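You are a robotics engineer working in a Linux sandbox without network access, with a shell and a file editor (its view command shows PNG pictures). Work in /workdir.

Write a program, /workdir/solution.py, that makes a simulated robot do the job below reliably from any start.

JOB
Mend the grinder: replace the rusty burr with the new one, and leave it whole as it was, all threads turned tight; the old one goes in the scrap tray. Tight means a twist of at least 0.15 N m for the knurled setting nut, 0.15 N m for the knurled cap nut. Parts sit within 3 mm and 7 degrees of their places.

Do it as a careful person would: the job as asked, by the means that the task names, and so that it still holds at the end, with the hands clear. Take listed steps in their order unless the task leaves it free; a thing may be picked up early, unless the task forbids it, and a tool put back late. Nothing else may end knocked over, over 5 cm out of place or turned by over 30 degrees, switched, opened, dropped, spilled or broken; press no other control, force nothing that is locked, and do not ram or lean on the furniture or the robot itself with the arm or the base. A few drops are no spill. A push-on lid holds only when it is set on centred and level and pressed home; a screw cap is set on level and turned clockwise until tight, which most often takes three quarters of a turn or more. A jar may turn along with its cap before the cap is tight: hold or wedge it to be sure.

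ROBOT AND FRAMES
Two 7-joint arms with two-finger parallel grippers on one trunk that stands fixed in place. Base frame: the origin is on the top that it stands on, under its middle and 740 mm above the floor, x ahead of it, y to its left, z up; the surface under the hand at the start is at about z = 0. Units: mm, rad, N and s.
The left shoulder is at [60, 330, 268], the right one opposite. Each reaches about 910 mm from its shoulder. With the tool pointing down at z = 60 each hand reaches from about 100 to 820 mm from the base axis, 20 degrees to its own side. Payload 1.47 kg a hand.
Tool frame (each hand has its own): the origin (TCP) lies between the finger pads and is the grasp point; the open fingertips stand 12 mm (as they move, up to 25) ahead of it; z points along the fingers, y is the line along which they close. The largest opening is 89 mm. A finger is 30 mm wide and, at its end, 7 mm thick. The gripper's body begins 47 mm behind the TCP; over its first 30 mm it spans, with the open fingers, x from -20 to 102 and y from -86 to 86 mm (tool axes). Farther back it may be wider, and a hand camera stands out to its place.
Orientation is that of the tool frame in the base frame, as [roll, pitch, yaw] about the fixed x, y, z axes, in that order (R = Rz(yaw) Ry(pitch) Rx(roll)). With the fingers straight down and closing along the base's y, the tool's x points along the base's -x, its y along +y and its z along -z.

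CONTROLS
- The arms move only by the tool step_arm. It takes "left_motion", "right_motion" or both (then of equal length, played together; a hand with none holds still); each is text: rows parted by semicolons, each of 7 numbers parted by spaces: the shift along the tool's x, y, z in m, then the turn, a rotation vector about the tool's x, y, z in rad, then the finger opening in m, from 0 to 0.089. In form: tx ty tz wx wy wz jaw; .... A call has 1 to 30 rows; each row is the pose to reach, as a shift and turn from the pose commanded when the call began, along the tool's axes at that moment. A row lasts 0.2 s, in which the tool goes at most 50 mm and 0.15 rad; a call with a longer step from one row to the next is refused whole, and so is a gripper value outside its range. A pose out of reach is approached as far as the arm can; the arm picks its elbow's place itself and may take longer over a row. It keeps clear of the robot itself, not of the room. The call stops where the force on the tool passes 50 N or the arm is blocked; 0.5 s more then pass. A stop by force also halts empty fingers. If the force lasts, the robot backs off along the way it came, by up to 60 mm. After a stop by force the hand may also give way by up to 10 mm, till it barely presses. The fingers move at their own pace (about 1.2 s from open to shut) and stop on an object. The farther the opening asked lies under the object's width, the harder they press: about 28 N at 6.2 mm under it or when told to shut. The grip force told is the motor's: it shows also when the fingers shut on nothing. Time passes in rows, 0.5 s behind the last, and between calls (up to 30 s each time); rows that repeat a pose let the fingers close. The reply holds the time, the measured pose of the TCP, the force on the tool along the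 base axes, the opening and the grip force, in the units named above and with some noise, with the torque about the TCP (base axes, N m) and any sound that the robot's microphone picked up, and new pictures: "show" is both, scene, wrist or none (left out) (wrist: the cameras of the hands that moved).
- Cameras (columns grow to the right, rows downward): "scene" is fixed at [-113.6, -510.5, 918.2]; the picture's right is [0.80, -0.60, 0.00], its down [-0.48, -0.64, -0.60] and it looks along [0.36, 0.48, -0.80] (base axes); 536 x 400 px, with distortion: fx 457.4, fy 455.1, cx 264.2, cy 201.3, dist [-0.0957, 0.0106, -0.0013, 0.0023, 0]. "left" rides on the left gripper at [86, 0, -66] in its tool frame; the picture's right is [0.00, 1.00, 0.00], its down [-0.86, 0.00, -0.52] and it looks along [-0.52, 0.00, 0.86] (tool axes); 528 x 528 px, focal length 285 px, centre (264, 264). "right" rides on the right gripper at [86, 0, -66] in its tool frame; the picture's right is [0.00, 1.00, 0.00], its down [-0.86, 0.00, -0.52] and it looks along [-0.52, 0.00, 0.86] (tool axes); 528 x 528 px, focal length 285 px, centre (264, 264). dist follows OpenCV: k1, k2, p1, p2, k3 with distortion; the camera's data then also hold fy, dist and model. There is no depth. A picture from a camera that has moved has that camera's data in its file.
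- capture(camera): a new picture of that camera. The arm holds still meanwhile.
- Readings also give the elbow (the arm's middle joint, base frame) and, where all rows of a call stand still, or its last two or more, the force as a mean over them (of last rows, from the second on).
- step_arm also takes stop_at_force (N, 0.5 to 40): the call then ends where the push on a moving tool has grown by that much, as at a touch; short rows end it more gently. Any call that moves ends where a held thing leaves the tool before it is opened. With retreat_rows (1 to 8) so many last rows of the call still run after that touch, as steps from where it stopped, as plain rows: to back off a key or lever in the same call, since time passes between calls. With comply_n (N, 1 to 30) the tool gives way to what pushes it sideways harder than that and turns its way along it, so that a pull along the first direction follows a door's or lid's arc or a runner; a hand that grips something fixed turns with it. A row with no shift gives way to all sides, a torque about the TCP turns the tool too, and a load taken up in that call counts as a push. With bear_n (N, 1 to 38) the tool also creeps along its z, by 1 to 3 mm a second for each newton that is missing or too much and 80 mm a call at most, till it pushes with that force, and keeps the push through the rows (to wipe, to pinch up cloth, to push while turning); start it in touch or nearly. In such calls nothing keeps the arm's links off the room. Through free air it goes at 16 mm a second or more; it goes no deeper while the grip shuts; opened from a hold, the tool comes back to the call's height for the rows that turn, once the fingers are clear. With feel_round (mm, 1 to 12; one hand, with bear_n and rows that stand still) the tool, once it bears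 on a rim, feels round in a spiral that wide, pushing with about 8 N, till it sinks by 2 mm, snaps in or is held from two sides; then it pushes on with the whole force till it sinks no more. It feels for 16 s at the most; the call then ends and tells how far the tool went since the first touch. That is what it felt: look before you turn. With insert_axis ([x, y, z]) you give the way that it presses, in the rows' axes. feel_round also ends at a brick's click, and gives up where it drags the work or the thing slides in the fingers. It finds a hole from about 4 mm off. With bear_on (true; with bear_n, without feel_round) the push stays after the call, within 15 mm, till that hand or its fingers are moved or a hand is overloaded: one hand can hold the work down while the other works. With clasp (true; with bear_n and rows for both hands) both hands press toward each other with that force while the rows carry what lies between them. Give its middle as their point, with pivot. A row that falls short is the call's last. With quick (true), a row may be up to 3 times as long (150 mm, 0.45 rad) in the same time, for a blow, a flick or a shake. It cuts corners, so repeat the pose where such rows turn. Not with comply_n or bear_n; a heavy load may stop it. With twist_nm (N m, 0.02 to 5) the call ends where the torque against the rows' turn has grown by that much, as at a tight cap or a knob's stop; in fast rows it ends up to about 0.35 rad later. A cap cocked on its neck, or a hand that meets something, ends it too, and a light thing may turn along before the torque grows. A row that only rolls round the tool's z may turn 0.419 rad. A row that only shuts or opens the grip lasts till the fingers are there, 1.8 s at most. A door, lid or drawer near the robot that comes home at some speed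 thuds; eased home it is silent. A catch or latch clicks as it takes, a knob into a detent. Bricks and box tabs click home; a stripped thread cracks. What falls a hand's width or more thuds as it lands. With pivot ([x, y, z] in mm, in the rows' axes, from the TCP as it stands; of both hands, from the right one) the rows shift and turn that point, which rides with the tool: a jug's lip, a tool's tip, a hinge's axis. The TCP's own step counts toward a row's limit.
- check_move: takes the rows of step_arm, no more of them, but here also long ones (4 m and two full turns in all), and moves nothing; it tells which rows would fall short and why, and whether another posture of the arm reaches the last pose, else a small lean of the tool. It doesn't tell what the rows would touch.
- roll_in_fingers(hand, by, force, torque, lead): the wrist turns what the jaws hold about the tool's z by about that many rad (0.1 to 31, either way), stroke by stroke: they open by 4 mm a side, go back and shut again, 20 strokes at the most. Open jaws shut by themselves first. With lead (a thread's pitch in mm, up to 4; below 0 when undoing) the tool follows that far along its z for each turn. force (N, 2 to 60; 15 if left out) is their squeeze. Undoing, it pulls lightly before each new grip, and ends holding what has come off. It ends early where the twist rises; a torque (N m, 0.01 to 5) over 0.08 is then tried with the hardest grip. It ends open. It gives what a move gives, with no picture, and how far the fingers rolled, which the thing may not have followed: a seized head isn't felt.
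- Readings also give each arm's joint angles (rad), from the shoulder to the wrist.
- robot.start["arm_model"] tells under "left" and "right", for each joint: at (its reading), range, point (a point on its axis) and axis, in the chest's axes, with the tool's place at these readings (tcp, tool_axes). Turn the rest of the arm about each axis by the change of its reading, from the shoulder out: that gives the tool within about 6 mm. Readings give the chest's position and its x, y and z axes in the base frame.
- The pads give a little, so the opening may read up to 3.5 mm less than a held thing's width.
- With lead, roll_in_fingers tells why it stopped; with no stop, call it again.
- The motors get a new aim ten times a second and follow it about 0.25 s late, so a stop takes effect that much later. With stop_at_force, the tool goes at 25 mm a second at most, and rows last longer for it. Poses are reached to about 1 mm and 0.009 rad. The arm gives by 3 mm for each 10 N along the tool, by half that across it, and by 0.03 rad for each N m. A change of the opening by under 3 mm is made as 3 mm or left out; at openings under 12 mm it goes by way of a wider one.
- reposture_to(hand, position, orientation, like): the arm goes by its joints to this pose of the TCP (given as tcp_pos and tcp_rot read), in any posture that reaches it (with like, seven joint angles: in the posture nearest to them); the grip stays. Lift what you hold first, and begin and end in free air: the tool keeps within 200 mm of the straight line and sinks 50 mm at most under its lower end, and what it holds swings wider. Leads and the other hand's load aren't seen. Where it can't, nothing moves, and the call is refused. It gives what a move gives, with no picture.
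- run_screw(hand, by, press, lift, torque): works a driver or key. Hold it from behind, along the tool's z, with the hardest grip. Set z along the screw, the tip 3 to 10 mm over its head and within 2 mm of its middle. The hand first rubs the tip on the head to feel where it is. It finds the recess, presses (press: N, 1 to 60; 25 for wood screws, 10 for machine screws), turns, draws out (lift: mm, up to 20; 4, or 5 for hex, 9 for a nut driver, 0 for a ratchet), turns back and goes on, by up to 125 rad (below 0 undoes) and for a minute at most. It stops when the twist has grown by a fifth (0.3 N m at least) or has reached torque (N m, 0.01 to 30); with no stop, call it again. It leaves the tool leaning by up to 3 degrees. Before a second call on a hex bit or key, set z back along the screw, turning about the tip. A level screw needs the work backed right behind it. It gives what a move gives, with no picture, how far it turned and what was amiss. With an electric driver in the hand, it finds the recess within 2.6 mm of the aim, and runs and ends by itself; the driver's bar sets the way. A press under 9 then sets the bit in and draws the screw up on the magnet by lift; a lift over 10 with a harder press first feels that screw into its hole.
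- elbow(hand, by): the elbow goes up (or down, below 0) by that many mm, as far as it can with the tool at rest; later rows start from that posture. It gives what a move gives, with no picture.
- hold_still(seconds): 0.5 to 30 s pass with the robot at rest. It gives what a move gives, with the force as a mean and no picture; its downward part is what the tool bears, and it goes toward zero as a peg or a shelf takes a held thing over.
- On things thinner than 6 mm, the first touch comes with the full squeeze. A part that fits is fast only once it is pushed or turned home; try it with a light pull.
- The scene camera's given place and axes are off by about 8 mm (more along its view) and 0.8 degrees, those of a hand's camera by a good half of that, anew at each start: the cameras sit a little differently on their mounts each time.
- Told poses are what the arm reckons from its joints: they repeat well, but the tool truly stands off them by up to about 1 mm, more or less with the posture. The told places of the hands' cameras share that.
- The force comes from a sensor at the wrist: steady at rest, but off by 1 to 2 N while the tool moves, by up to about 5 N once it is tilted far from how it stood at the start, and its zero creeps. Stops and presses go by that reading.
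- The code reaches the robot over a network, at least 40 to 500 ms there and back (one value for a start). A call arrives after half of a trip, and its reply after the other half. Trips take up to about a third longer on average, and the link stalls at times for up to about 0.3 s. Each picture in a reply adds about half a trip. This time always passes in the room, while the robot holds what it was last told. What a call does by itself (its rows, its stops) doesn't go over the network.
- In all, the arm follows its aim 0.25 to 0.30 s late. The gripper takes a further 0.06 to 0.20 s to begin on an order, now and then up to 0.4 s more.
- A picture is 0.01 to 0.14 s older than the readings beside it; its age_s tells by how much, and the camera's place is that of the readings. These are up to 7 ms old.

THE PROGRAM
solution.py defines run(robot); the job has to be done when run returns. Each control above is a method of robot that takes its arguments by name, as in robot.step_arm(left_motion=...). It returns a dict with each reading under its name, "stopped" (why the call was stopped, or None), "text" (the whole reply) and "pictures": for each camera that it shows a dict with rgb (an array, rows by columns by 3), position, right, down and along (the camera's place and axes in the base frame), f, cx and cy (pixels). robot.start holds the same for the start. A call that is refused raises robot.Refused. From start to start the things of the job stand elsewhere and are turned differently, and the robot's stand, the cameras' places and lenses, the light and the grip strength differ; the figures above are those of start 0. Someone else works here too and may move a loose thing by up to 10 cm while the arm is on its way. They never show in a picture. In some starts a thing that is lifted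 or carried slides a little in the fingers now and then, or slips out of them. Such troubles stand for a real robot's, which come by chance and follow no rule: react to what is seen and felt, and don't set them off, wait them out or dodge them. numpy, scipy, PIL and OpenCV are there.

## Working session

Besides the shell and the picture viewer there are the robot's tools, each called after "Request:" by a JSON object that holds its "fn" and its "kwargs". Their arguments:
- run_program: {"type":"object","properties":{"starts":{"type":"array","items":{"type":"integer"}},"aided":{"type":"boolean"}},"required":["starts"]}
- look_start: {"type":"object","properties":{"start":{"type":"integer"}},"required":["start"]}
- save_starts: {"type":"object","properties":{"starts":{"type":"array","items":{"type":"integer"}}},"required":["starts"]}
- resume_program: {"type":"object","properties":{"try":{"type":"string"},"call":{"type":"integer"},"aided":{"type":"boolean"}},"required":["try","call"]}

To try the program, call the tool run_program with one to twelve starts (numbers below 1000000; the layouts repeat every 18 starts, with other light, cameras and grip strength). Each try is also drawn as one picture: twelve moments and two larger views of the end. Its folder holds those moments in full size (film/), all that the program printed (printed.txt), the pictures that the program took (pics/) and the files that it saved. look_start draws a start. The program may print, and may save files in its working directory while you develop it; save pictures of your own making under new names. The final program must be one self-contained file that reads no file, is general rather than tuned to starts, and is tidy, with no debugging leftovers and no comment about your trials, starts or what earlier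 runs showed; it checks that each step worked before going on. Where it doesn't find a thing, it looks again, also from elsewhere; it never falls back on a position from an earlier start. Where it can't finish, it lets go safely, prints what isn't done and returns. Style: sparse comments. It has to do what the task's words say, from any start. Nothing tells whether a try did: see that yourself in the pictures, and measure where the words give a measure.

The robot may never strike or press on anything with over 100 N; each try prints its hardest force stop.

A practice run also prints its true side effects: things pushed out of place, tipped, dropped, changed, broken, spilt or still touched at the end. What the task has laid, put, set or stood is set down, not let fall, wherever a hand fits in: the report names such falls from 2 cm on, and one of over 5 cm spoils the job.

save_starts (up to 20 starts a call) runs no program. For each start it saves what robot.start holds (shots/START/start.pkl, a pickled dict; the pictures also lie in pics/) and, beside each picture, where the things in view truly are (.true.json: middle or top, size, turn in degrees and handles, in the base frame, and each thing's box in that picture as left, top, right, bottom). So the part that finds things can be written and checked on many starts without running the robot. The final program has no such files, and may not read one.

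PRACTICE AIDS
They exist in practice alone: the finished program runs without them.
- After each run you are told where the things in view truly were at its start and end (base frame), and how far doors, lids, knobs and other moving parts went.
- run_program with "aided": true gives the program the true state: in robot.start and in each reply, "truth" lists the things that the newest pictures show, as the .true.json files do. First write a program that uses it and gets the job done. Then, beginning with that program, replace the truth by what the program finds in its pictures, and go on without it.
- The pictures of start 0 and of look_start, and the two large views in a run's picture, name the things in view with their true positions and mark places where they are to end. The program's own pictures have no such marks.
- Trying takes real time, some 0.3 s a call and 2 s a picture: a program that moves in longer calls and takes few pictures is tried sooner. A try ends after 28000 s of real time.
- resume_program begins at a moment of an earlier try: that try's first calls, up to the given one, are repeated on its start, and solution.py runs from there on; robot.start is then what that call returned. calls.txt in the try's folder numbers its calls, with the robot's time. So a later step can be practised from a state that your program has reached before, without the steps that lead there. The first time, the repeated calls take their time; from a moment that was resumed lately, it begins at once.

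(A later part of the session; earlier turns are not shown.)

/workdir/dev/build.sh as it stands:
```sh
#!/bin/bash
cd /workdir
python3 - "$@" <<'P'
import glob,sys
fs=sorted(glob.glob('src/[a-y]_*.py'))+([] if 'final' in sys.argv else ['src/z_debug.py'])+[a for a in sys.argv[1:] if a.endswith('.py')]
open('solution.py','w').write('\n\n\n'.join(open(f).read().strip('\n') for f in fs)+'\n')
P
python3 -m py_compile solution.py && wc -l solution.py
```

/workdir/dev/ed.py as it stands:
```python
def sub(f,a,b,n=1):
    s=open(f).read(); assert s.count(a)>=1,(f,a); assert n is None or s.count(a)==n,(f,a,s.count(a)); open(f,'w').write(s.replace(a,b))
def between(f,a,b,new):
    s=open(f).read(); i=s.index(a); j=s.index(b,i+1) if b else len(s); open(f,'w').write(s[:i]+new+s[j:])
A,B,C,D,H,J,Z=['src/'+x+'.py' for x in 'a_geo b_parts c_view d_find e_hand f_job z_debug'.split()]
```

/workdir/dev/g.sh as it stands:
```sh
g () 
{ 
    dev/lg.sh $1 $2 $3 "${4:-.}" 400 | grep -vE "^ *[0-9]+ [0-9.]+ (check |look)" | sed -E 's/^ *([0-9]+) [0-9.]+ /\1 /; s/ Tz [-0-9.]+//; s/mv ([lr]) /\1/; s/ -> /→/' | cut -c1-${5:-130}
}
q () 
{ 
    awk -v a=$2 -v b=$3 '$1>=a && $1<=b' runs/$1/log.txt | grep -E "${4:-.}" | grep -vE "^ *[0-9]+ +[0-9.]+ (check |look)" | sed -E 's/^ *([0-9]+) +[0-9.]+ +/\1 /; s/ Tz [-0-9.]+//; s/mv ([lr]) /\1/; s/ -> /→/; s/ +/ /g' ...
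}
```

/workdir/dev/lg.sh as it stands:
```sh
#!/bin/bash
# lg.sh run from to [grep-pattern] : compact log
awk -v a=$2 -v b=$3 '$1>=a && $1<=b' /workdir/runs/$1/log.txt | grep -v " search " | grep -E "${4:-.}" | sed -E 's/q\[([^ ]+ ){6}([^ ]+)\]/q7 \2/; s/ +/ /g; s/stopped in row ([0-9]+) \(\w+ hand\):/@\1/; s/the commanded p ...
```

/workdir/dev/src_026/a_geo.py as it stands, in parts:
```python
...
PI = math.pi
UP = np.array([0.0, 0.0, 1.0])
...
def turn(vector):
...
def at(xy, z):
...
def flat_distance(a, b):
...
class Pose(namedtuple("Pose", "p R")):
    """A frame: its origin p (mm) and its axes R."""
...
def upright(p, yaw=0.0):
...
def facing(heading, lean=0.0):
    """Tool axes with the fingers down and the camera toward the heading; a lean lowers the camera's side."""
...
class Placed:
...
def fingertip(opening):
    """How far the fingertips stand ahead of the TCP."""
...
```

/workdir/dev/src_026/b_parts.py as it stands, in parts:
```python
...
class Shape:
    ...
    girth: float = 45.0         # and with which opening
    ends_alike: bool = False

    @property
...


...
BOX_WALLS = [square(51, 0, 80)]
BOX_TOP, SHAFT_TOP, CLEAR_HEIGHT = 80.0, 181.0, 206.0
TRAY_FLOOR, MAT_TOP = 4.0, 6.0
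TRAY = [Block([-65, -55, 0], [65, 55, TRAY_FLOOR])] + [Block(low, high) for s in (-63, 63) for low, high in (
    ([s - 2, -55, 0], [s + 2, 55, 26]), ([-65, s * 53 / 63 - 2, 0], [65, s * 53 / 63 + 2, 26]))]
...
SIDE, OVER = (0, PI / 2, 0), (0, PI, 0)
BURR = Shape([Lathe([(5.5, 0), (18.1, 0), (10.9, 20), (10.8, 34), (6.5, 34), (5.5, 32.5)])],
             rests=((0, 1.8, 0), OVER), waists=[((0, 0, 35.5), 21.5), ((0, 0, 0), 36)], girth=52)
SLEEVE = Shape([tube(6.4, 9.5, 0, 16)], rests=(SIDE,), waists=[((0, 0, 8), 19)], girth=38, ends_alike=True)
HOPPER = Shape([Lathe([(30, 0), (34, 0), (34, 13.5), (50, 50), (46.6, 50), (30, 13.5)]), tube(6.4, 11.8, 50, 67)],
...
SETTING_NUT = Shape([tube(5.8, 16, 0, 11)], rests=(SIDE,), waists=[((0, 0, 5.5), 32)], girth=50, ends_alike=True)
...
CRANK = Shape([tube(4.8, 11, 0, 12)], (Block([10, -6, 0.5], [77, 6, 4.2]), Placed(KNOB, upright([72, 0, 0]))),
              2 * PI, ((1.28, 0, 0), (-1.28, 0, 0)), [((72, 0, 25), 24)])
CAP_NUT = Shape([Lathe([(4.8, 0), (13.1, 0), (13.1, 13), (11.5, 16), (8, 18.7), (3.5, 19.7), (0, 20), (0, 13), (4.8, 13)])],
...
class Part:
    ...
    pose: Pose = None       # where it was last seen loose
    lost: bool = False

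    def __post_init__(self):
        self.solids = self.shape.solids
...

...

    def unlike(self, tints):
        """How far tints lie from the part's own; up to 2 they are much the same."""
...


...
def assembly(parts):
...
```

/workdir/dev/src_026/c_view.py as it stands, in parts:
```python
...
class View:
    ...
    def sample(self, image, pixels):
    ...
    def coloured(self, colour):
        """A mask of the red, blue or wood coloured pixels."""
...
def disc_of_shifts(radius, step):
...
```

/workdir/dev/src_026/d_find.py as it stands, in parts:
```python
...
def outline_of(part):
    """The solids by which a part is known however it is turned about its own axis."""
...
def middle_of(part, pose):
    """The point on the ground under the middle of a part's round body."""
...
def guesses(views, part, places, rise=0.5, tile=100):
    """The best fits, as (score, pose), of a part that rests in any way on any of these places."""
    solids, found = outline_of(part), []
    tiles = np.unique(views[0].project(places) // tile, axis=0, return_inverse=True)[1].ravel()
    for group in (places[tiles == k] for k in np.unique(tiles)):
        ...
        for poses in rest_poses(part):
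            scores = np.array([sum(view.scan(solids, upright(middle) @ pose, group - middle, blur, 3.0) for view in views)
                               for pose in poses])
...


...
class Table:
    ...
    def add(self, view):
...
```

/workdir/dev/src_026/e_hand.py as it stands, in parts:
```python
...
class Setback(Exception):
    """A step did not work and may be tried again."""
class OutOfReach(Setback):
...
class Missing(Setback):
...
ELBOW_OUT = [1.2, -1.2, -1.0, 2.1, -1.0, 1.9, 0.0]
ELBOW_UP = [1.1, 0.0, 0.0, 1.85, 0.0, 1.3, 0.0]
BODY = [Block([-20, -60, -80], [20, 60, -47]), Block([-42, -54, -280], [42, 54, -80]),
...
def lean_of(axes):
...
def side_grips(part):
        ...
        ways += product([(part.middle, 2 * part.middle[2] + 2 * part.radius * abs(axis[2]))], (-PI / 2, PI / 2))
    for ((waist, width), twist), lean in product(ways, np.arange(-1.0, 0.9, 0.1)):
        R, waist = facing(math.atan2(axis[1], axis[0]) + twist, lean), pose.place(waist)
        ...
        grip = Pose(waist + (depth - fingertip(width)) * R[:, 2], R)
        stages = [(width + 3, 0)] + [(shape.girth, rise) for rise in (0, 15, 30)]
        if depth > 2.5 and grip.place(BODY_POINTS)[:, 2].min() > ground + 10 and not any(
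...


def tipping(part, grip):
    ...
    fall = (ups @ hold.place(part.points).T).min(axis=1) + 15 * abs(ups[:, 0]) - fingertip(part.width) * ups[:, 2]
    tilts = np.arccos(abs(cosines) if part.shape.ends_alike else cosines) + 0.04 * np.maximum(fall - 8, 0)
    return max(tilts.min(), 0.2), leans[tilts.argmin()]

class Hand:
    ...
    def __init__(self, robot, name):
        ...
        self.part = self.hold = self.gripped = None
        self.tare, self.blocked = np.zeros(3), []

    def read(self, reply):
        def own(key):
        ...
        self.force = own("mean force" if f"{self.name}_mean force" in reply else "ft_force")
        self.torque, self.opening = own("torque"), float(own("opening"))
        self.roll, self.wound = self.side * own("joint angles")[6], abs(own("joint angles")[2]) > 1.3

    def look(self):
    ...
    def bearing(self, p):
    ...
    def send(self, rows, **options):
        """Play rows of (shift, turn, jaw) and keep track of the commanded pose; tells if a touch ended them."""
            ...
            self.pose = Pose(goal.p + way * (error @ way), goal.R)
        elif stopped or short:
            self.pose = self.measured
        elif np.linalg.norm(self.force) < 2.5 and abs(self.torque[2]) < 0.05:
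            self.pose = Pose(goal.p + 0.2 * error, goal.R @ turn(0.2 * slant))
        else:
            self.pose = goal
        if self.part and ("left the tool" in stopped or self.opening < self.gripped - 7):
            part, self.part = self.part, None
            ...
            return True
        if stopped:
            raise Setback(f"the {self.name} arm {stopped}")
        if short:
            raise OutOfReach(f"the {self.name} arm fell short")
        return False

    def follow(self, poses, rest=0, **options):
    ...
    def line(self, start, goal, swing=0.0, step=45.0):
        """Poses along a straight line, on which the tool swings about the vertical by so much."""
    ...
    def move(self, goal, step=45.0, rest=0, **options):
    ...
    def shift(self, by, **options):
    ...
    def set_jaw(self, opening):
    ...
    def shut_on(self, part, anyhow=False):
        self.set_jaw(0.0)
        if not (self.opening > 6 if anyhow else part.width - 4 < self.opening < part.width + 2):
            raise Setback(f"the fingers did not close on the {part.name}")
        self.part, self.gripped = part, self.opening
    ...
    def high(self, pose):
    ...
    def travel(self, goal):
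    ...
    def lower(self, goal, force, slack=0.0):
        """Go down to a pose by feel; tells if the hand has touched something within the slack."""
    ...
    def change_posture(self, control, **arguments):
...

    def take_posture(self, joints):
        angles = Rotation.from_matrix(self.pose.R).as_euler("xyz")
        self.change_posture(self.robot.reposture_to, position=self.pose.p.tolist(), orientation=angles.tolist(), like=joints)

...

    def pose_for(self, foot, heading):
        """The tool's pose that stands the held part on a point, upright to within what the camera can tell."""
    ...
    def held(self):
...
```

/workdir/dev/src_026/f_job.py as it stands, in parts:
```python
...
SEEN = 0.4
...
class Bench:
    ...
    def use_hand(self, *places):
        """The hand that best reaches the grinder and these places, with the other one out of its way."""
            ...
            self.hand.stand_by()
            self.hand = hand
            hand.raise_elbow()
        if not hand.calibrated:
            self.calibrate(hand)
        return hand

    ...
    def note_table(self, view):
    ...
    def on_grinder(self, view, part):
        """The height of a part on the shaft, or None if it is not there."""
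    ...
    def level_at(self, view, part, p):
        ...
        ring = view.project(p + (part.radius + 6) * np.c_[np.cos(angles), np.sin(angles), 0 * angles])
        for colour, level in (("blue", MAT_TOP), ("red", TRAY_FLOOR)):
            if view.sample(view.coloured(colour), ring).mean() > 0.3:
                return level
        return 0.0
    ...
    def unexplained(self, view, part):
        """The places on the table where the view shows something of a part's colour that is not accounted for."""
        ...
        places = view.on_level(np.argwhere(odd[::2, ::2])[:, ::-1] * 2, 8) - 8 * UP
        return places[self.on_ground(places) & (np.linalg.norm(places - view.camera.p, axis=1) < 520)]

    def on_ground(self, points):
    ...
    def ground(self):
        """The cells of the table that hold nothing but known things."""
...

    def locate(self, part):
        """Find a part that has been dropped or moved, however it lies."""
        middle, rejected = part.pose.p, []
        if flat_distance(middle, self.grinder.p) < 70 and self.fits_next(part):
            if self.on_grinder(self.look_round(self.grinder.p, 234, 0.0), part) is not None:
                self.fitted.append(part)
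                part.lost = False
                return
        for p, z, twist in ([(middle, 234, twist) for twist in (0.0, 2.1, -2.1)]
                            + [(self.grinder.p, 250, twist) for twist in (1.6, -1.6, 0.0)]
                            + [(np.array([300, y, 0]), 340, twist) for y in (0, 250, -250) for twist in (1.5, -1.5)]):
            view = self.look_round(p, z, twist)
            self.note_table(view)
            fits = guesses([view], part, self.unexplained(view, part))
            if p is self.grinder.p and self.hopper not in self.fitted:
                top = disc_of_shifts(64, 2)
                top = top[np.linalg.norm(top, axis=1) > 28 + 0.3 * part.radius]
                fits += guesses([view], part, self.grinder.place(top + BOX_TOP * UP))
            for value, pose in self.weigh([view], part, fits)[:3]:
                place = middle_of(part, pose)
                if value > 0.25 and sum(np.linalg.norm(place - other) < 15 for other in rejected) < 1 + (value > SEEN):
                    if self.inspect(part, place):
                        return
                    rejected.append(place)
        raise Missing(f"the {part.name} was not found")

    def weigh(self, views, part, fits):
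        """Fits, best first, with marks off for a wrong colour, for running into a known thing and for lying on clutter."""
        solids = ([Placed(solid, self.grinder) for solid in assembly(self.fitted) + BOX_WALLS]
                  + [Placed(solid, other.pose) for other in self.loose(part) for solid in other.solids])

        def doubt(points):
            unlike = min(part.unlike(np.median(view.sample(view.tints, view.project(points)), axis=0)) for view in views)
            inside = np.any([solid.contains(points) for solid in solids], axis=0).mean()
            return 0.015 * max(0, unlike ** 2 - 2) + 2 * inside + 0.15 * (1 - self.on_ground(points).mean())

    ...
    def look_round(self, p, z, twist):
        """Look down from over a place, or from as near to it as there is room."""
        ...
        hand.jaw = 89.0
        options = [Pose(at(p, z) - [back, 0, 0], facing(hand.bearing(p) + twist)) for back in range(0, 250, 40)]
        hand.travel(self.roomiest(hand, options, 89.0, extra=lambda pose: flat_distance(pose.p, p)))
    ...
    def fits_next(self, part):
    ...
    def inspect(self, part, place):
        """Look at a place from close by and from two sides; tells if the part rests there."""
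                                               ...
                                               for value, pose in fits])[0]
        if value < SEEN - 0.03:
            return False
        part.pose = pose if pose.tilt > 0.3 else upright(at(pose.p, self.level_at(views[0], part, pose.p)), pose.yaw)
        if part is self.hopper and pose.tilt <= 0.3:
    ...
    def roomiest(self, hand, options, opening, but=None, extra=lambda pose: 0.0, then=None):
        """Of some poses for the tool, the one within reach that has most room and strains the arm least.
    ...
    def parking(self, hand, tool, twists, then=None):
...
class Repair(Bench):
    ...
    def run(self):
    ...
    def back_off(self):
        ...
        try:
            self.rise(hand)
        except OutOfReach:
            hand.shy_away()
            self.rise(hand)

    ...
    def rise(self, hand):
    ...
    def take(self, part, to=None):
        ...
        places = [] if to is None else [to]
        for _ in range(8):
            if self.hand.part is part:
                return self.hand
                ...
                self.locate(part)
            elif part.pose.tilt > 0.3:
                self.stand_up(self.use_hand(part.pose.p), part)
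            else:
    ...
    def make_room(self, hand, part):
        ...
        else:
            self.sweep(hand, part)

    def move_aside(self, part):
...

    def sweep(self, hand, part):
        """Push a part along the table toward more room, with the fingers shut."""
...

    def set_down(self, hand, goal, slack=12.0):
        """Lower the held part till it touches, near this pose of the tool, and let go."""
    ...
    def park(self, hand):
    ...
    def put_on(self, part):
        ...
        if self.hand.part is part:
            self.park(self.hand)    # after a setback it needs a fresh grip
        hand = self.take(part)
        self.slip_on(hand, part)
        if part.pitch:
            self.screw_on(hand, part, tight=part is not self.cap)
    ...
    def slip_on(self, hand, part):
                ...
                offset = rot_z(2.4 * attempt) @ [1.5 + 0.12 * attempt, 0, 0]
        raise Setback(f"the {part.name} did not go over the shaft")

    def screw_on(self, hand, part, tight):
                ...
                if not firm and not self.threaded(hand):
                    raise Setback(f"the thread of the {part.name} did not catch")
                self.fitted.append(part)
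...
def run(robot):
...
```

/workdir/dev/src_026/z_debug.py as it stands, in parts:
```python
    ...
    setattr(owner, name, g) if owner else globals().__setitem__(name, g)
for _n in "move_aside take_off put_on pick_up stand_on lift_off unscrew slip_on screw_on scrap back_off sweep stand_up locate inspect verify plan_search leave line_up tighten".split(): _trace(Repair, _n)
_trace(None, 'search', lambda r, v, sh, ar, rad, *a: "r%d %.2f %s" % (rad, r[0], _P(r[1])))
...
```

```bash
cd /workdir; source dev/g.sh; q 026_start5 760 900 "!!|mv|elbow|repos|==" 150 | sed -n 1,30p; echo; q 026_start6 400 700 "!!|mv|elbow|repos" 150 | sed -n 1,34p
```

```text
760 r3 [0. 0. 0.] 0.00→[186.5, 122.1, 28.9] q[2.32 0.48 -0.91 2.46 2.82 0.44 -2.48] F [-0.2 0.4 0.9] o 49.3 
761 r2 [ -0. -0. -48.] 0.00→[177.2, 87.8, 62.3] q[2.62 0.30 -1.22 2.58 2.85 0.36 -2.58] F [-0.4 0.1 1. ] o 49.3 
762 == pick_up setting nut
792 !! the right hand does not reach there
792 == back_off 
793 r20 [ 71.7 0.5 -68.7] 0.00→[177.0, 89.2, 105.0] q[3.06 0.31 -1.62 2.58 2.65 0.25 -2.35] F [-0.5 0.4 1.1] o 49.3 
794 r20 [ 69.7 0.6 -67.5] 0.00→[177.4, 89.6, 106.2] q[3.06 0.27 -1.64 2.57 2.69 0.23 -2.43] F [-0.4 0.3 1.2] o 49.3 
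794 !! the right arm fell short
794 == back_off 
795 r20 [ 71.7 0.7 -69.5] 0.00→[177.4, 91.3, 107.4] q[3.06 0.27 -1.63 2.56 2.69 0.23 -2.42] F [-0.6 0.1 1.3] o 49.3 
796 r20 [ 71. 0.6 -68.9] 0.00→[177.7, 90.9, 108.5] q[3.07 0.27 -1.64 2.56 2.68 0.22 -2.42] F [-0.5 0.3 1.2] o 49.3 
796 !! the right arm fell short
796 == back_off 
797 r20 [ 70.4 0.6 -68.3] 0.00→[178.3, 92.0, 109.5] q[3.07 0.27 -1.65 2.56 2.68 0.22 -2.42] F [-0.6 -0.1 1.1] o 49.3 
798 r20 [ 69.9 0.6 -67.7] 0.00→[178.3, 93.6, 110.6] q[3.06 0.27 -1.64 2.55 2.68 0.21 -2.42] F [-0.7 0.2 1.4] o 49.3 
798 !! the right arm fell short
798 == back_off 
799 r20 [ 69.3 0.7 -67.2] 0.00→[179.6, 93.9, 111.7] q[3.06 0.26 -1.65 2.55 2.67 0.21 -2.42] F [-0.4 0.2 1.4] o 49.3 
800 r20 [ 71.4 0.7 -69.2] 0.00→[179.2, 94.7, 112.7] q[3.07 0.25 -1.66 2.54 2.69 0.20 -2.45] F [-0.6 0.1 1.2] o 49.3 
800 !! the right arm fell short
800 == back_off 
801 r20 [ 70.8 0.6 -68.7] 0.00→[179.3, 95.3, 113.5] q[3.06 0.25 -1.64 2.54 2.69 0.19 -2.45] F [-0.6 0. 1.4] o 49.3 
802 r20 [ 70.2 1.4 -68.7] 0.00→[179.3, 97.2, 114.8] q[3.06 0.24 -1.64 2.53 2.68 0.18 -2.44] F [-0.9 0.5 1.2] o 49.3 
802 !! the right arm fell short
802 == back_off 
803 r20 [ 69.4 1.3 -67.9] 0.00→[179.7, 97.0, 115.8] q[3.07 0.24 -1.65 2.53 2.68 0.18 -2.44] F [-1. 0.1 0.9] o 49.3 
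804 r20 [ 68.8 1.3 -67.4] 0.00→[179.6, 98.6, 117.1] q[3.06 0.24 -1.64 2.52 2.68 0.17 -2.44] F [-0.4 0. 0.9] o 49.3 
804 !! the right arm fell short
804 == back_off 
805 r20 [ 71. 1.4 -69.3] 0.00→[180.1, 98.9, 118.2] q[3.06 0.23 -1.65 2.51 2.70 0.16 -2.47] F [-1.1 0.5 0.6] o 49.3 

419 l1 [0. 0. 0.] 0.00→[216.0, -49.7, 234.1] q[0.99 -0.20 0.18 2.23 0.04 1.11 -0.03] F [ 0.6 -0.1 0.5] o 88.4 
420 l6 [0. 0. 0.] -2.10→[216.0, -49.4, 234.2] q[0.75 -0.22 0.40 2.24 0.09 1.11 2.02] F [0.8 0.1 0.4] o 88.4 
421 l3 [ 0.1 -0.1 0.1] 0.00→[216.1, -49.5, 234.4] q[0.75 -0.22 0.40 2.24 0.09 1.11 2.02] F [0.8 0.1 0.6] o 88.4 
449 l1 [0. 0. 0.] 0.00→[216.1, -49.5, 234.4] q[0.75 -0.22 0.40 2.24 0.09 1.11 2.02] F [0.7 0. 0.3] o 88.4 
450 l7 [0. 0. 0.] 2.73→[216.2, -48.8, 233.9] q[1.03 -0.20 0.13 2.24 0.03 1.10 -0.67] F [0.8 0. 0.8] o 88.4 
451 l9 [ 64.2 242.3 -21.1] -0.00→[-34.8, -53.2, 254.7] q[1.38 -0.29 0.40 2.24 0.12 1.18 -0.10] F [ 0.5 0.2 -0.1] o 88.4 
549 !! the left hand does not reach there
550 l1 [0. 0. 0.] 0.00→[-34.4, -53.6, 254.7] q[1.37 -0.29 0.40 2.24 0.12 1.18 -0.10] F [ 0.4 -0.1 0.1] o 88.4 
551 elbow left [1.374, -0.29, 0.396, 2.238, 0.119, 1.175, -0.101] 
552 l1 [0. 0. 0.] 0.00→[-34.4, -53.6, 254.7] q[1.37 -0.29 0.40 2.24 0.12 1.18 -0.10] F [ 0.4 -0.1 0.1] o 88.4 
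553 l5 [0. 0. 0.] -1.81→[-34.5, -53.6, 254.6] q[1.36 -0.29 0.41 2.24 0.12 1.18 -0.04] F [ 0.8 -0.4 0.3] o 88.4 
554 l20 [-493.4 -223. -118.2] -1.42→[-32.3, -50.6, 255.9] q[1.40 -0.30 0.37 2.25 0.11 1.18 -0.02] F [ 0.5 -0.2 0. ] o 88.4 
554 !! the left arm fell short
555 l1 [0. 0. 0.] 0.00→[-32.5, -50.8, 256.0] q[1.40 -0.30 0.37 2.24 0.11 1.18 -0.02] F [ 0.5 -0.2 0. ] o 88.4 
556 elbow left [1.401, -0.298, 0.367, 2.246, 0.113, 1.18, -0.023] 
557 l1 [0. 0. 0.] 0.00→[-32.5, -50.8, 256.0] q[1.40 -0.30 0.37 2.25 0.11 1.18 -0.02] F [ 0.6 -0.2 0. ] o 88.4 
558 l5 [0. 0. 0.] -1.74→[-32.5, -50.7, 256.0] q[1.40 -0.30 0.37 2.25 0.11 1.18 -0.01] F [ 0.7 -0.4 0.1] o 88.4 
559 l20 [-507.2 -222.4 -125.7] -1.50→[-31.7, -50.0, 255.7] q[1.40 -0.30 0.37 2.25 0.12 1.18 -0.01] F [ 0.7 -0.4 0.1] o 88.4 
559 !! the left arm fell short
560 l1 [0. 0. 0.] 0.00→[-31.8, -50.1, 255.7] q[1.40 -0.30 0.37 2.25 0.12 1.18 -0.01] F [ 0.6 -0.4 0. ] o 88.4 
561 elbow left [1.4, -0.302, 0.368, 2.248, 0.115, 1.18, -0.009] 
562 l1 [0. 0. 0.] 0.00→[-31.8, -50.0, 255.7] q[1.40 -0.30 0.37 2.25 0.12 1.18 -0.01] F [ 0.5 -0.3 0. ] o 88.4 
563 l5 [0. 0. 0.] -1.72→[-31.8, -50.0, 255.7] q[1.40 -0.30 0.37 2.25 0.12 1.18 0.00] F [ 0.5 -0.2 0.1] o 88.4 
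564 l20 [-503.8 -227.8 -125.9] -1.49→[-31.8, -50.0, 255.7] q[1.40 -0.30 0.37 2.25 0.12 1.18 0.00] F [0.5 0. 0. ] o 88.4 
564 !! the left arm fell short
565 l1 [0. 0. 0.] 0.00→[-31.8, -50.0, 255.7] q[1.40 -0.30 0.37 2.25 0.12 1.18 0.00] F [ 0.5 -0.2 0.1] o 88.4 
566 elbow left [1.398, -0.304, 0.37, 2.248, 0.115, 1.18, 0.003] 
567 l1 [0. 0. 0.] 0.00→[-31.8, -50.0, 255.7] q[1.40 -0.30 0.37 2.25 0.12 1.18 0.00] F [ 0.5 -0.2 0.1] o 88.4 
568 l5 [0. 0. 0.] -1.71→[-31.8, -50.0, 255.7] q[1.40 -0.30 0.37 2.25 0.12 1.18 0.00] F [ 0.4 -0.2 0.1] o 88.4 
569 l20 [-503.8 -227.8 -125.9] -1.49→[-31.8, -50.0, 255.7] q[1.40 -0.30 0.37 2.25 0.12 1.18 0.00] F [ 0.5 -0.1 0.1] o 88.4 
569 !! the left arm fell short
570 l1 [0. 0. 0.] 0.00→[-31.8, -50.0, 255.7] q[1.40 -0.30 0.37 2.25 0.12 1.18 0.00] F [ 0.5 -0.2 0.1] o 88.4 
571 elbow left [1.398, -0.304, 0.37, 2.248, 0.115, 1.18, 0.003] 
572 l1 [0. 0. 0.] 0.00→[-31.8, -50.0, 255.7] q[1.40 -0.30 0.37 2.25 0.12 1.18 0.00] F [ 0.5 -0.1 0.1] o 88.4 
```

```bash
cd /workdir; cat > /tmp/e1.py <<'P'
exec(open('dev/ed.py').read())
# hand
sub(H,'ELBOW_UP = [1.1, 0.0, 0.0, 1.85, 0.0, 1.3, 0.0]','ELBOW_UP = [1.1, -0.35, 0.0, 2.2, 0.0, 1.3, 0.0]')
sub(H,'self.tare, self.blocked = np.zeros(3), []','self.tare, self.blocked, self.shortfalls = np.zeros(3), [], 0')
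sub(H,'''        self.torque, self.opening = own("torque"), float(own("opening"))
        self.roll, self.wound = self.side * own("joint angles")[6], abs(own("joint angles")[2]) > 1.3
''','''        self.torque, self.opening, self.joints = own("torque"), float(own("opening")), own("joint angles")
        self.roll, self.wound = self.side * self.joints[6], abs(self.joints[2]) > 1.1
''')
sub(H,'''        if stopped:
            raise Setback(f"the {self.name} arm {stopped}")
        if short:
            raise OutOfReach(f"the {self.name} arm fell short")
        return False
''','''        if stopped or short:
            self.shortfalls += 1
            raise Setback(f"the {self.name} arm {stopped}") if stopped else OutOfReach(f"the {self.name} arm fell short")
        if np.linalg.norm(shift) > 30:
            self.shortfalls = 0
        return False
''')
sub(H,'''        self.set_jaw(0.0)
        if not (self.opening > 6 if anyhow else part.width - 4 < self.opening < part.width + 2):
''','''        jaw = self.jaw
        self.set_jaw(0.0)
        if not (self.opening > 6 if anyhow else part.width - 4 < self.opening < part.width + 2):
            self.set_jaw(jaw)
''')
between(H,'    def take_posture','    def pose_for','''    def take_posture(self, goal, joints):
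        angles = Rotation.from_matrix(goal.R).as_euler("xyz")
        self.change_posture(self.robot.reposture_to, position=goal.p.tolist(), orientation=angles.tolist(), like=list(joints))

    def work_free(self):
        """Go by the joints to a pose that lies away from their limits and from the trunk."""
        p, self.shortfalls = np.maximum(self.pose.p, [150, -math.inf, 300]), 0
        self.take_posture(Pose(p, facing(self.bearing(p))), np.clip(self.joints, -2.2, 2.2).tolist())

    def raise_elbow(self):
        """A shoulder that has wound itself round is unwound where the upper arm stands straight, which moves little."""
        self.change_posture(self.robot.elbow, by=300)
        if self.wound:
            ahead = Pose(at(self.shoulder, 300), facing(-self.side * ELBOW_UP[0]))
            self.travel(ahead @ upright([478, 0, 0]))
            self.change_posture(self.robot.elbow, by=300)
            self.take_posture(ahead @ upright([380, 0, 0]), ELBOW_UP)

    def stand_by(self):
        """Go to the side with the elbow out, which turns the shoulder's housing out of the other hand's way."""
        self.raise_elbow()
        self.travel(Pose(np.array([290.0, self.side * 480.0, 400.0]), facing(0.0)))
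        if not self.wound:
            self.take_posture(self.pose, ELBOW_OUT)

''')
sub(H,'like=list(joints)','like=joints')
between(H,'    for ((waist, width), twist), lean in','        stages = ','''    slide = 13 * (np.ptp(points[:, 2]) < 14)    # only the lower corners of the fingertips reach a part so low
    for ((waist, width), twist), lean in product(ways, np.arange(-1.0, 0.9, 0.1)):
        R, waist = facing(math.atan2(axis[1], axis[0]) + twist, lean), pose.place(waist)
        depth = min(7, (waist[2] - ground - 1.5 - (15 - slide) * abs(math.sin(lean))) / math.cos(lean))
        grip = Pose(waist + R @ [-math.copysign(slide, lean), 0, depth - fingertip(width)], R)
''')
sub(H,'abs(cosines) if part.shape.ends_alike else cosines','abs(cosines) if part.shape is SLEEVE else cosines')
# parts
sub(B,'''    ends_alike: bool = False
''','')
sub(B,', ends_alike=True','',2)
sub(B,'((1.28, 0, 0), (-1.28, 0, 0)), [','((1.28, 0, 0), (-1.28, 0, 0), (0, -2.85, 0)), [')
sub(B,'''    lost: bool = False
''','''    lost: bool = False
    misses: int = 0         # how often it has failed to go on the shaft
''')
sub(B,'''    def unlike(self''','''    def upended(self, pose):
        return pose @ Pose(2 * self.middle, turn(OVER))

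    def unlike(self''')
sub(D,'''    solids, found = outline_of(part), []
''','''    solids, spacing, found = outline_of(part), max(3.0, np.ptp(part.points) / 18), []
''')
sub(D,'group - middle, blur, 3.0) for view in views)','group - middle, blur, spacing) for view in views)')
# job
sub(J,'''            self.hand = hand
            hand.raise_elbow()
''','''            self.hand = hand
            hand.raise_elbow()
        elif hand.wound:
            hand.raise_elbow()
''')
sub(J,'''        for colour, level in (("blue", MAT_TOP), ("red", TRAY_FLOOR)):
            if view.sample(view.coloured(colour), ring).mean() > 0.3:
''','''        for base, colour, level in ((self.mat, "blue", MAT_TOP), (self.tray, "red", TRAY_FLOOR)):
            if flat_distance(p, base.p) < 100 and view.sample(view.coloured(colour), ring).mean() > 0.3:
''')
sub(J,'return places[self.on_ground(places) & (np.linalg.norm(places - view.camera.p, axis=1) < 520)]','return places[self.on_ground(places) & (places[:, 0] > 45) & (np.linalg.norm(places - view.camera.p, axis=1) < 520)]')
between(J,'    def locate(','    def weigh(','''    def locate(self, part):
        """Find a part that has been dropped or moved, however it lies; weak leads wait till a round of looks is over."""
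        near = [(part.pose.p, 234, twist) for twist in (0.0, 2.1, -2.1)]
        over = [(self.grinder.p, 240, twist) for twist in (0.0, 1.6, -1.6)]
        wide = [(np.array([300, y, 0]), 340, twist) for y in (0, 250, -250) for twist in (1.5, -1.5)]
        rejected = []
        for looks in (over, near, wide) if flat_distance(part.pose.p, self.grinder.p) < 70 else (near, over, wide):
            leads = []
            for look in looks:
                view = self.look_round(*look)
                if look is over[0] and self.fits_next(part) and self.on_grinder(view, part) is not None:
                    self.fitted.append(part)
                    part.lost = False
                    return
                self.note_table(view)
                leads = sorted(leads + self.leads(view, part, looks is over), key=lambda lead: -lead[0])
                tries = len(rejected) + 4
                for value, place in leads:
                    fresh = sum(np.linalg.norm(place - other) < 15 for other in rejected) < 1 + (value > SEEN)
                    if fresh and value > (0.25 if look is looks[-1] else 0.55) and len(rejected) < tries:
                        if self.inspect(part, place):
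                            return
                        rejected.append(place)
        raise Missing(f"the {part.name} was not found")

    def leads(self, view, part, on_top):
        """The places, with their scores, where a view may show a part: on the table and, if asked, on the grinder."""
        fits = guesses([view], part, self.unexplained(view, part))
        if on_top and self.hopper not in self.fitted:
            top = disc_of_shifts(64, 2)
            top = top[np.linalg.norm(top, axis=1) > 28 + 0.3 * part.radius]
            fits += guesses([view], part, self.grinder.place(top + BOX_TOP * UP))
        return [(value, middle_of(part, pose)) for value, pose in self.weigh([view], part, fits)[:3]]

''')
sub(J,'''        solids = ([Placed(solid, self.grinder) for solid in assembly(self.fitted) + BOX_WALLS]
''','''        solids = ([Placed(solid, self.grinder) for solid in assembly(self.fitted) + BOX_WALLS]
                  + [Placed(wall, self.tray) for wall in TRAY[1:]]
''')
sub(J,'''options = [Pose(at(p, z) - [back, 0, 0], facing(hand.bearing(p) + twist)) for back in range(0, 250, 40)]''',
 '''options = [Pose(np.array([x, p[1], z]), facing(hand.bearing(p) + twist)) for x in np.arange(max(p[0], 140), 130, -40.0)]''')
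sub(J,'''        if value < SEEN - 0.03:
            return False
''','''        if value < (SEEN - 0.03 if part.shape is BURR else SEEN + 0.05):
            return False
        if part.shape is SETTING_NUT and pose.R[:, 2] @ part.pose.R[:, 2] < 0:
            pose = part.upended(pose)       # its two sides look alike
''')
sub(J,'''        try:
            self.rise(hand)
        except OutOfReach:
''','''        if hand.shortfalls > 3:
            hand.work_free()
        try:
            self.rise(hand)
        except OutOfReach:
''')
sub(J,'''            elif part.pose.tilt > 0.3:
''','''            elif part is self.crank and part.pose.tilt > 2.4:
                self.topple(self.use_hand(part.pose.p), part)
            elif part.pose.tilt > 0.3:
''')
sub(J,'for _ in range(8):\n            if self.hand.part is part:','for _ in range(10):\n            if self.hand.part is part:')
sub(J,'''            self.sweep(hand, part)
''','''            self.push(hand, part, middle_of(part, part.pose), np.arange(0, 2 * PI, PI / 18), 0, 75)
''')
between(J,'    def sweep(','    def set_down(','''    def topple(self, hand, crank):
        """Push a crank that stands on its knob over on its side."""
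        knob = at(crank.pose.place([68, 0, 0]), middle_of(crank, crank.pose)[2])
        self.push(hand, crank, knob, crank.pose.yaw + np.add.outer([0, PI], [-0.3, 0, 0.3]).ravel(), 25, 50)

    def push(self, hand, part, foot, headings, height, far):
        """Push a part toward more room with the shut fingers, which pass at a height over a point on the ground."""
        points, crowding = part.pose.place(part.points), self.crowding(part)
        met = points[np.linalg.norm(points[:, :2] - foot[:2], axis=1) < (20 if height else math.inf)]
        options, stroke = [], upright([0, far, 0])
        for heading, lean in product(headings, (-0.9, -0.6, -0.3, 0.0, 0.3, 0.6)):
            R = facing(heading, lean)
            tip = foot + (((met - foot) @ R[:, 1]).min() - 13) * R[:, 1] + max(height, 3 + 15 * abs(math.sin(lean))) * UP
            options.append(Pose(tip - fingertip(0) * R[:, 2], R))

        def cost(pose):
            way, halfway = pose.R[:, 1], pose.place(hand.points(0.0) + stroke.p / 2)
            return (crowding(halfway) + sum(crowding(points + share * far * way) for share in (0.3, 0.6, 0.9)) / 3
                    - 3 * flat_distance(foot + 0.9 * far * way, self.grinder.p) + 50 * abs(lean_of(pose.R)))

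        start = self.roomiest(hand, options, 0.0, part, cost, stroke)
        hand.jaw, part.lost = 0.0, True
        hand.travel(Pose(start.p + 45 * UP, start.R))
        hand.lower(start, 4, 5.0)
        hand.move(hand.pose @ stroke, step=4, stop_at_force=4)
        hand.shift(3 * UP - 8 * start.R[:, 1])
        part.pose = upright(at(hand.pose.place([0, 30, 25]), 0))

''')
sub(J,'''            self.park(self.hand)    # after a setback it needs a fresh grip
''','''            self.park(self.hand)    # after a setback it needs a fresh grip
            if part.pitch and part.misses > 1:
                part.pose, part.misses = part.upended(part.pose), 0     # a nut goes on one way up only
''')
sub(J,'''        raise Setback(f"the {part.name} did not go over the shaft")''','''        part.misses += 1
        raise Setback(f"the {part.name} did not go over the shaft")''')
sub(J,'''                    raise Setback(f"the thread of''','''                    part.misses += 1
                    raise Setback(f"the thread of''')
sub(Z,'back_off sweep stand_up','back_off push topple stand_up')
P
python3 /tmp/e1.py && dev/build.sh && grep -n "sweep\|ends_alike\|take_posture" src/* dev/x10.py | cut -c1-120
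```

```text
1848 solution.py
src/e_hand.py:287:    def take_posture(self, goal, joints):
src/e_hand.py:294:        self.take_posture(Pose(p, facing(self.bearing(p))), np.clip(self.joints, -2.2, 2.2).tolist())
src/e_hand.py:303:            self.take_posture(ahead @ upright([380, 0, 0]), ELBOW_UP)
src/e_hand.py:310:            self.take_posture(self.pose, ELBOW_OUT)
```

```bash
cd /workdir; cat > dev/cap.py <<'P'
def print(*a): _log("!!", *a)
_CAP=1300
_ga=_Robot.__getattr__
def _ga2(s,k):
    if _S['calls']>_CAP or _S['n']>_CAP//7: raise RuntimeError('cap')
    return _ga(s,k)
_Robot.__getattr__=_ga2
P
cat > dev/x12.py <<'P'
_CAP=900
def _fling(self,part):
    _S['step']='fling '+part.name
    if _F['done']: return self.park(self.take(part))
    hand=self.take(part); self.rise(hand)
    goal=self.parking(hand,hand.pose_for(np.zeros(3),0.0),np.arange(-2.0,2.1,0.5))
    a=_rng.uniform(0,2*PI); d=np.array([math.cos(a),math.sin(a),0])
    hand.travel(hand.high(Pose(goal.p-110*d*(1 if (goal.p-110*d)[0]<400 and (goal.p-110*d)[0]>160 else 0),goal.R)))
    rows=hand.rows(hand.line(hand.pose,Pose(hand.pose.p+150*d*(1 if 140<(hand.pose.p+150*d)[0]<430 else 0.1),hand.pose.R),step=25))
    hand.part=None; rows=[(a,b,j if k<1 else part.width+8) for k,(a,b,j) in enumerate(rows+rows[-1:]*2)]
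    hand.send(rows); part.pose,part.lost=upright(at(hand.held.p,0)),True; _F['done']=True
    _log('DROP',part.name,1,part.pose.p,'x'); self.park(self.take(part))
_F={}
def _run(robot):
    global _rng
    seed=int(robot.start['pictures']['left']['rgb'].sum()); _rng=np.random.default_rng(seed)
    job=Repair(robot); nut=job.parts[3]
    def fling(part):
        _fling(job,part); _F['done']=False
    def flip(part):
        _S['step']='flip'
        if not _F.get('flipped'): part.pose=part.upended(part.pose); _F['flipped']=1
        job.park(job.take(part))
    _F['done']=False
    job.plan=job.plan[:2]+[(fling,job.crank)]*2+[job.plan[2],(flip,nut),(job.put_on,nut)]
    try: job.run()
    except Setback: pass
    _print([(s.__name__,p.name) for s,p in job.plan[:1]])
P
dev/build.sh dev/cap.py dev/x12.py
```

```text
1887 solution.py
```

Request:
{"fn": "run_program", "kwargs": {"starts": [1,3,6,12], "aided": true}}

```text
start 1: the program ran to its end; ended at 960 s after 503 calls; force stops 0; side effects: none; picture: runs/028_start1/film.png
truly, at the start (base frame, mm): hand grinder middle [305.0, 129.0, 91.0], turned -125.0 degrees; new burr middle [315.0, -178.0, 23.0], turned -90.0 degrees; spacer sleeve middle [305.0, 129.0, 122.0], turned -125.0 degrees; brass hopper middle [305.0, 129.0, 114.0], turned -125.0 degrees; grinder crank middle [284.0, 98.0, 175.0], turned -125.0 degrees; knurled setting nut middle [305.0, 129.0, 152.0], turned -125.0 degrees; knurled cap nut middle [305.0, 129.0, 180.0], turned -125.0 degrees; rusty burr middle [305.0, 129.0, 97.0], turned -125.0 degrees; mill scrap top [306.0, 396.0, 4.0], turned -97.0 degrees; leaflet middle [591.0, 112.0, 133.0], turned -94.0 degrees; hand grinder drawer middle [292.0, 138.0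, 28.0], slid to 0.0 (shut 0.0, open 60.0); scrap tray middle [306.0, 396.0, 15.0], turned -97.0 degrees; leaflet middle [609.0, 352.0, 753.0], turned -90.0 degrees; yellow t-shirt middle [563.0, 491.0, 32.0], its own corners (two of the hem, then the upper outer ends) [[484.0, 487.0, 1.0], [556.0, 495.0, 1.0], [612.0, 393.0, 1.0], [509.0, 568.0, 1.0]], the middle of its top edge [647.0, 469.0, 5.0], 21% lying open; spares mat middle [315.0, -178.0, 3.0], turned -90.0 degrees
truly, at the end (base frame, mm): hand grinder middle [305.0, 129.0, 91.0], turned -125.0 degrees; new burr middle [315.0, -178.0, 23.0], turned -90.0 degrees; spacer sleeve middle [305.0, 129.0, 122.0], turned -125.0 degrees; brass hopper middle [305.0, 129.0, 114.0], turned -125.0 degrees; grinder crank middle [130.0, -233.0, 18.0], turned 98.0 degrees; knurled cap nut middle [150.0, 40.0, 10.0], turned -116.0 degrees; rusty burr middle [305.0, 129.0, 97.0], turned -125.0 degrees; mill scrap top [306.0, 396.0, 4.0], turned -97.0 degrees; scrap tray middle [306.0, 396.0, 15.0], turned -97.0 degrees
truly, parts that move: hand grinder drawer slides from 0 (shut) to 60 (open) mm: 0 at the start, 0 to 0 on the way, 0 at the end
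[('fling', 'crank')]
end t959 calls 503

start 3: the program ran to its end; ended at 2316 s after 901 calls; force stops 0; side effects: none; picture: runs/028_start3/film.png
truly, at the start (base frame, mm): hand grinder middle [200.0, -173.0, 91.0], turned -32.0 degrees; new burr middle [265.0, -378.0, 23.0], turned -90.0 degrees; spacer sleeve middle [200.0, -173.0, 122.0], turned -32.0 degrees; brass hopper middle [200.0, -173.0, 114.0], turned -32.0 degrees; grinder crank middle [231.0, -192.0, 175.0], turned -32.0 degrees; knurled setting nut middle [200.0, -173.0, 152.0], turned -32.0 degrees; knurled cap nut middle [200.0, -173.0, 180.0], turned -32.0 degrees; rusty burr middle [200.0, -173.0, 97.0], turned -32.0 degrees; mill scrap top [263.0, 184.0, 4.0], turned -74.0 degrees; leaflet middle [553.0, -61.0, 133.0], turned -88.0 degrees; hand grinder drawer middle [191.0, -187.0, 28.0], slid to -0.0 (shut 0.0, open 60.0); spares mat middle [265.0, -378.0, 3.0], turned -90.0 degrees; checked napkin middle [498.0, -454.0, 22.0], its own corners [[586.0, -397.0, 1.0], [525.0, -505.0, 1.0], [519.0, -530.0, 1.0], [391.0, -335.0, 1.0]], 26% lying open
truly, at the end (base frame, mm): hand grinder middle [200.0, -172.0, 91.0], turned -32.0 degrees; new burr middle [265.0, -378.0, 23.0], turned -90.0 degrees; spacer sleeve middle [200.0, -172.0, 122.0], turned -32.0 degrees; brass hopper middle [200.0, -172.0, 114.0], turned -32.0 degrees; grinder crank middle [161.0, 23.0, 18.0], turned 140.0 degrees; knurled setting nut middle [350.0, 41.0, 16.0], turned 112.0 degrees; knurled cap nut middle [322.0, -27.0, 10.0], turned -122.0 degrees; rusty burr middle [200.0, -172.0, 97.0], turned -32.0 degrees; mill scrap top [263.0, 184.0, 4.0], turned -74.0 degrees; spares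 mat middle [265.0, -378.0, 3.0], turned -90.0 degrees; checked napkin middle [498.0, -454.0, 22.0], its own corners [[586.0, -397.0, 1.0], [525.0, -505.0, 1.0], [519.0, -530.0, 1.0], [391.0, -335.0, 1.0]], 26% lying open
truly, parts that move: hand grinder drawer slides from 0 (shut) to 60 (open) mm: -0 at the start, -0 to -0 on the way, 0 at the end
all(map(hand.can_reach, stages(pose))):
                            ~~~^^^^^^^^^^^^^^^^^^^^^^^^^^^^^^^^^^^
  File "solution.py", line 847, in can_reach
    return "fall short" not in self.robot.check_move(**self.motion(self.rows(corners)))["text"]
                               ^^^^^^^^^^^^^^^^^^^^^
  File "solution.py", line 1855, in _ga2
    if _S['calls']>_CAP or _S['n']>_CAP//7: raise RuntimeError('cap')
                                            ^^^^^^^^^^^^^^^^^^^^^^^^^
RuntimeError: cap

end t2313 calls 901

start 6: the program ran to its end; ended at 1611 s after 686 calls; force stops 0; side effects: none; picture: runs/028_start6/film.png
truly, at the start (base frame, mm): hand grinder middle [178.0, -128.0, 91.0], turned -111.0 degrees; new burr middle [265.0, -378.0, 23.0], turned -90.0 degrees; brass hopper middle [178.0, -128.0, 114.0], turned -111.0 degrees; grinder crank middle [165.0, -163.0, 175.0], turned -111.0 degrees; knurled setting nut middle [178.0, -128.0, 152.0], turned -111.0 degrees; knurled cap nut middle [178.0, -128.0, 180.0], turned -111.0 degrees; rusty burr middle [178.0, -128.0, 97.0], turned -111.0 degrees; mill scrap top [262.0, 208.0, 4.0], turned -95.0 degrees; leaflet middle [559.0, 152.0, 753.0], turned -90.0 degrees; leaflet middle [526.0, -76.0, 133.0], turned -92.0 degrees; spares mat middle [265.0, -378.0, 3.0], turned -90.0 degrees; checked napkin middle [498.0, -454.0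, 22.0], its own corners [[586.0, -397.0, 1.0], [525.0, -505.0, 1.0], [519.0, -530.0, 1.0], [391.0, -335.0, 1.0]], 26% lying open
truly, at the end (base frame, mm): hand grinder middle [178.0, -128.0, 91.0], turned -111.0 degrees; spacer sleeve middle [178.0, -128.0, 122.0], turned -111.0 degrees; brass hopper middle [178.0, -128.0, 114.0], turned -111.0 degrees; grinder crank middle [282.0, 0.0, 18.0], turned -30.0 degrees; knurled setting nut middle [178.0, -128.0, 152.0], turned -99.0 degrees; knurled cap nut middle [330.0, -181.0, 10.0], turned -175.0 degrees; rusty burr middle [178.0, -128.0, 97.0], turned -111.0 degrees; mill scrap top [262.0, 208.0, 4.0], turned -95.0 degrees; hand grinder drawer middle [162.0, -122.0, 28.0], slid to 0.0 (shut 0.0, open 60.0); leaflet middle [526.0, -76.0, 133.0], turned -92.0 degrees; scrap tray middle [262.0, 208.0, 15.0], turned -95.0 degrees
truly, parts that move: hand grinder drawer slides from 0 (shut) to 60 (open) mm: 0 at the start, 0 to 0 on the way, 0 at the end
[]
end t1611 calls 686

start 12: the program ran to its end; ended at 2040 s after 901 calls; force stops 1, the hardest at 64 N; side effects: none; picture: runs/028_start12/film.png
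truly, at the start (base frame, mm): hand grinder middle [204.0, 32.0, 91.0], turned -103.0 degrees; new burr middle [265.0, -278.0, 23.0], turned -90.0 degrees; spacer sleeve middle [204.0, 32.0, 122.0], turned -103.0 degrees; brass hopper middle [204.0, 32.0, 114.0], turned -103.0 degrees; grinder crank middle [195.0, -5.0, 175.0], turned -103.0 degrees; knurled setting nut middle [204.0, 32.0, 152.0], turned -103.0 degrees; knurled cap nut middle [204.0, 32.0, 180.0], turned -103.0 degrees; rusty burr middle [204.0, 32.0, 97.0], turned -103.0 degrees; mill scrap top [257.0, 296.0, 4.0], turned -95.0 degrees; leaflet middle [531.0, 9.0, 133.0], turned -86.0 degrees; hand grinder drawer middle [187.0, 35.0, 28.0], slid to 0.0 (shut 0.0, open 60.0); scrap tray middle [257.0, 296.0, 15.0], turned -95.0 degrees
truly, at the end (base frame, mm): hand grinder middle [204.0, 32.0, 91.0], turned -103.0 degrees; new burr middle [265.0, -278.0, 23.0], turned -90.0 degrees; spacer sleeve middle [204.0, 32.0, 122.0], turned -103.0 degrees; brass hopper middle [204.0, 32.0, 114.0], turned -103.0 degrees; grinder crank middle [136.0, -136.0, 18.0], turned -81.0 degrees; knurled setting nut middle [349.0, -111.0, 16.0], turned 101.0 degrees; knurled cap nut middle [350.0, -19.0, 10.0], turned -9.0 degrees; rusty burr middle [204.0, 32.0, 97.0], turned -103.0 degrees; mill scrap top [257.0, 296.0, 4.0], turned -95.0 degrees; spares mat middle [265.0, -278.0, 3.0], turned -90.0 degrees; leaflet middle [562.0, -23.0, 133.0], turned -91.0 degrees; scrap tray middle [257.0, 296.0, 15.0], turned -95.0 degrees; checked napkin middle [498.0, -354.0, 22.0], its own corners [[587.0, -296.0, 1.0], [525.0, -405.0, 1.0], [519.0, -430.0, 1.0], [391.0, -235.0, 1.0]], 26% lying open
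truly, parts that move: hand grinder drawer slides from 0 (shut) to 60 (open) mm: 0 at the start, 0 to 0 on the way, 0 at the end
all(map(hand.can_reach, stages(pose))):
                            ~~~^^^^^^^^^^^^^^^^^^^^^^^^^^^^^^^^^^^
  File "solution.py", line 847, in can_reach
    return "fall short" not in self.robot.check_move(**self.motion(self.rows(corners)))["text"]
                               ^^^^^^^^^^^^^^^^^^^^^
  File "solution.py", line 1855, in _ga2
    if _S['calls']>_CAP or _S['n']>_CAP//7: raise RuntimeError('cap')
                                            ^^^^^^^^^^^^^^^^^^^^^^^^^
RuntimeError: cap

end t2039 calls 901
```

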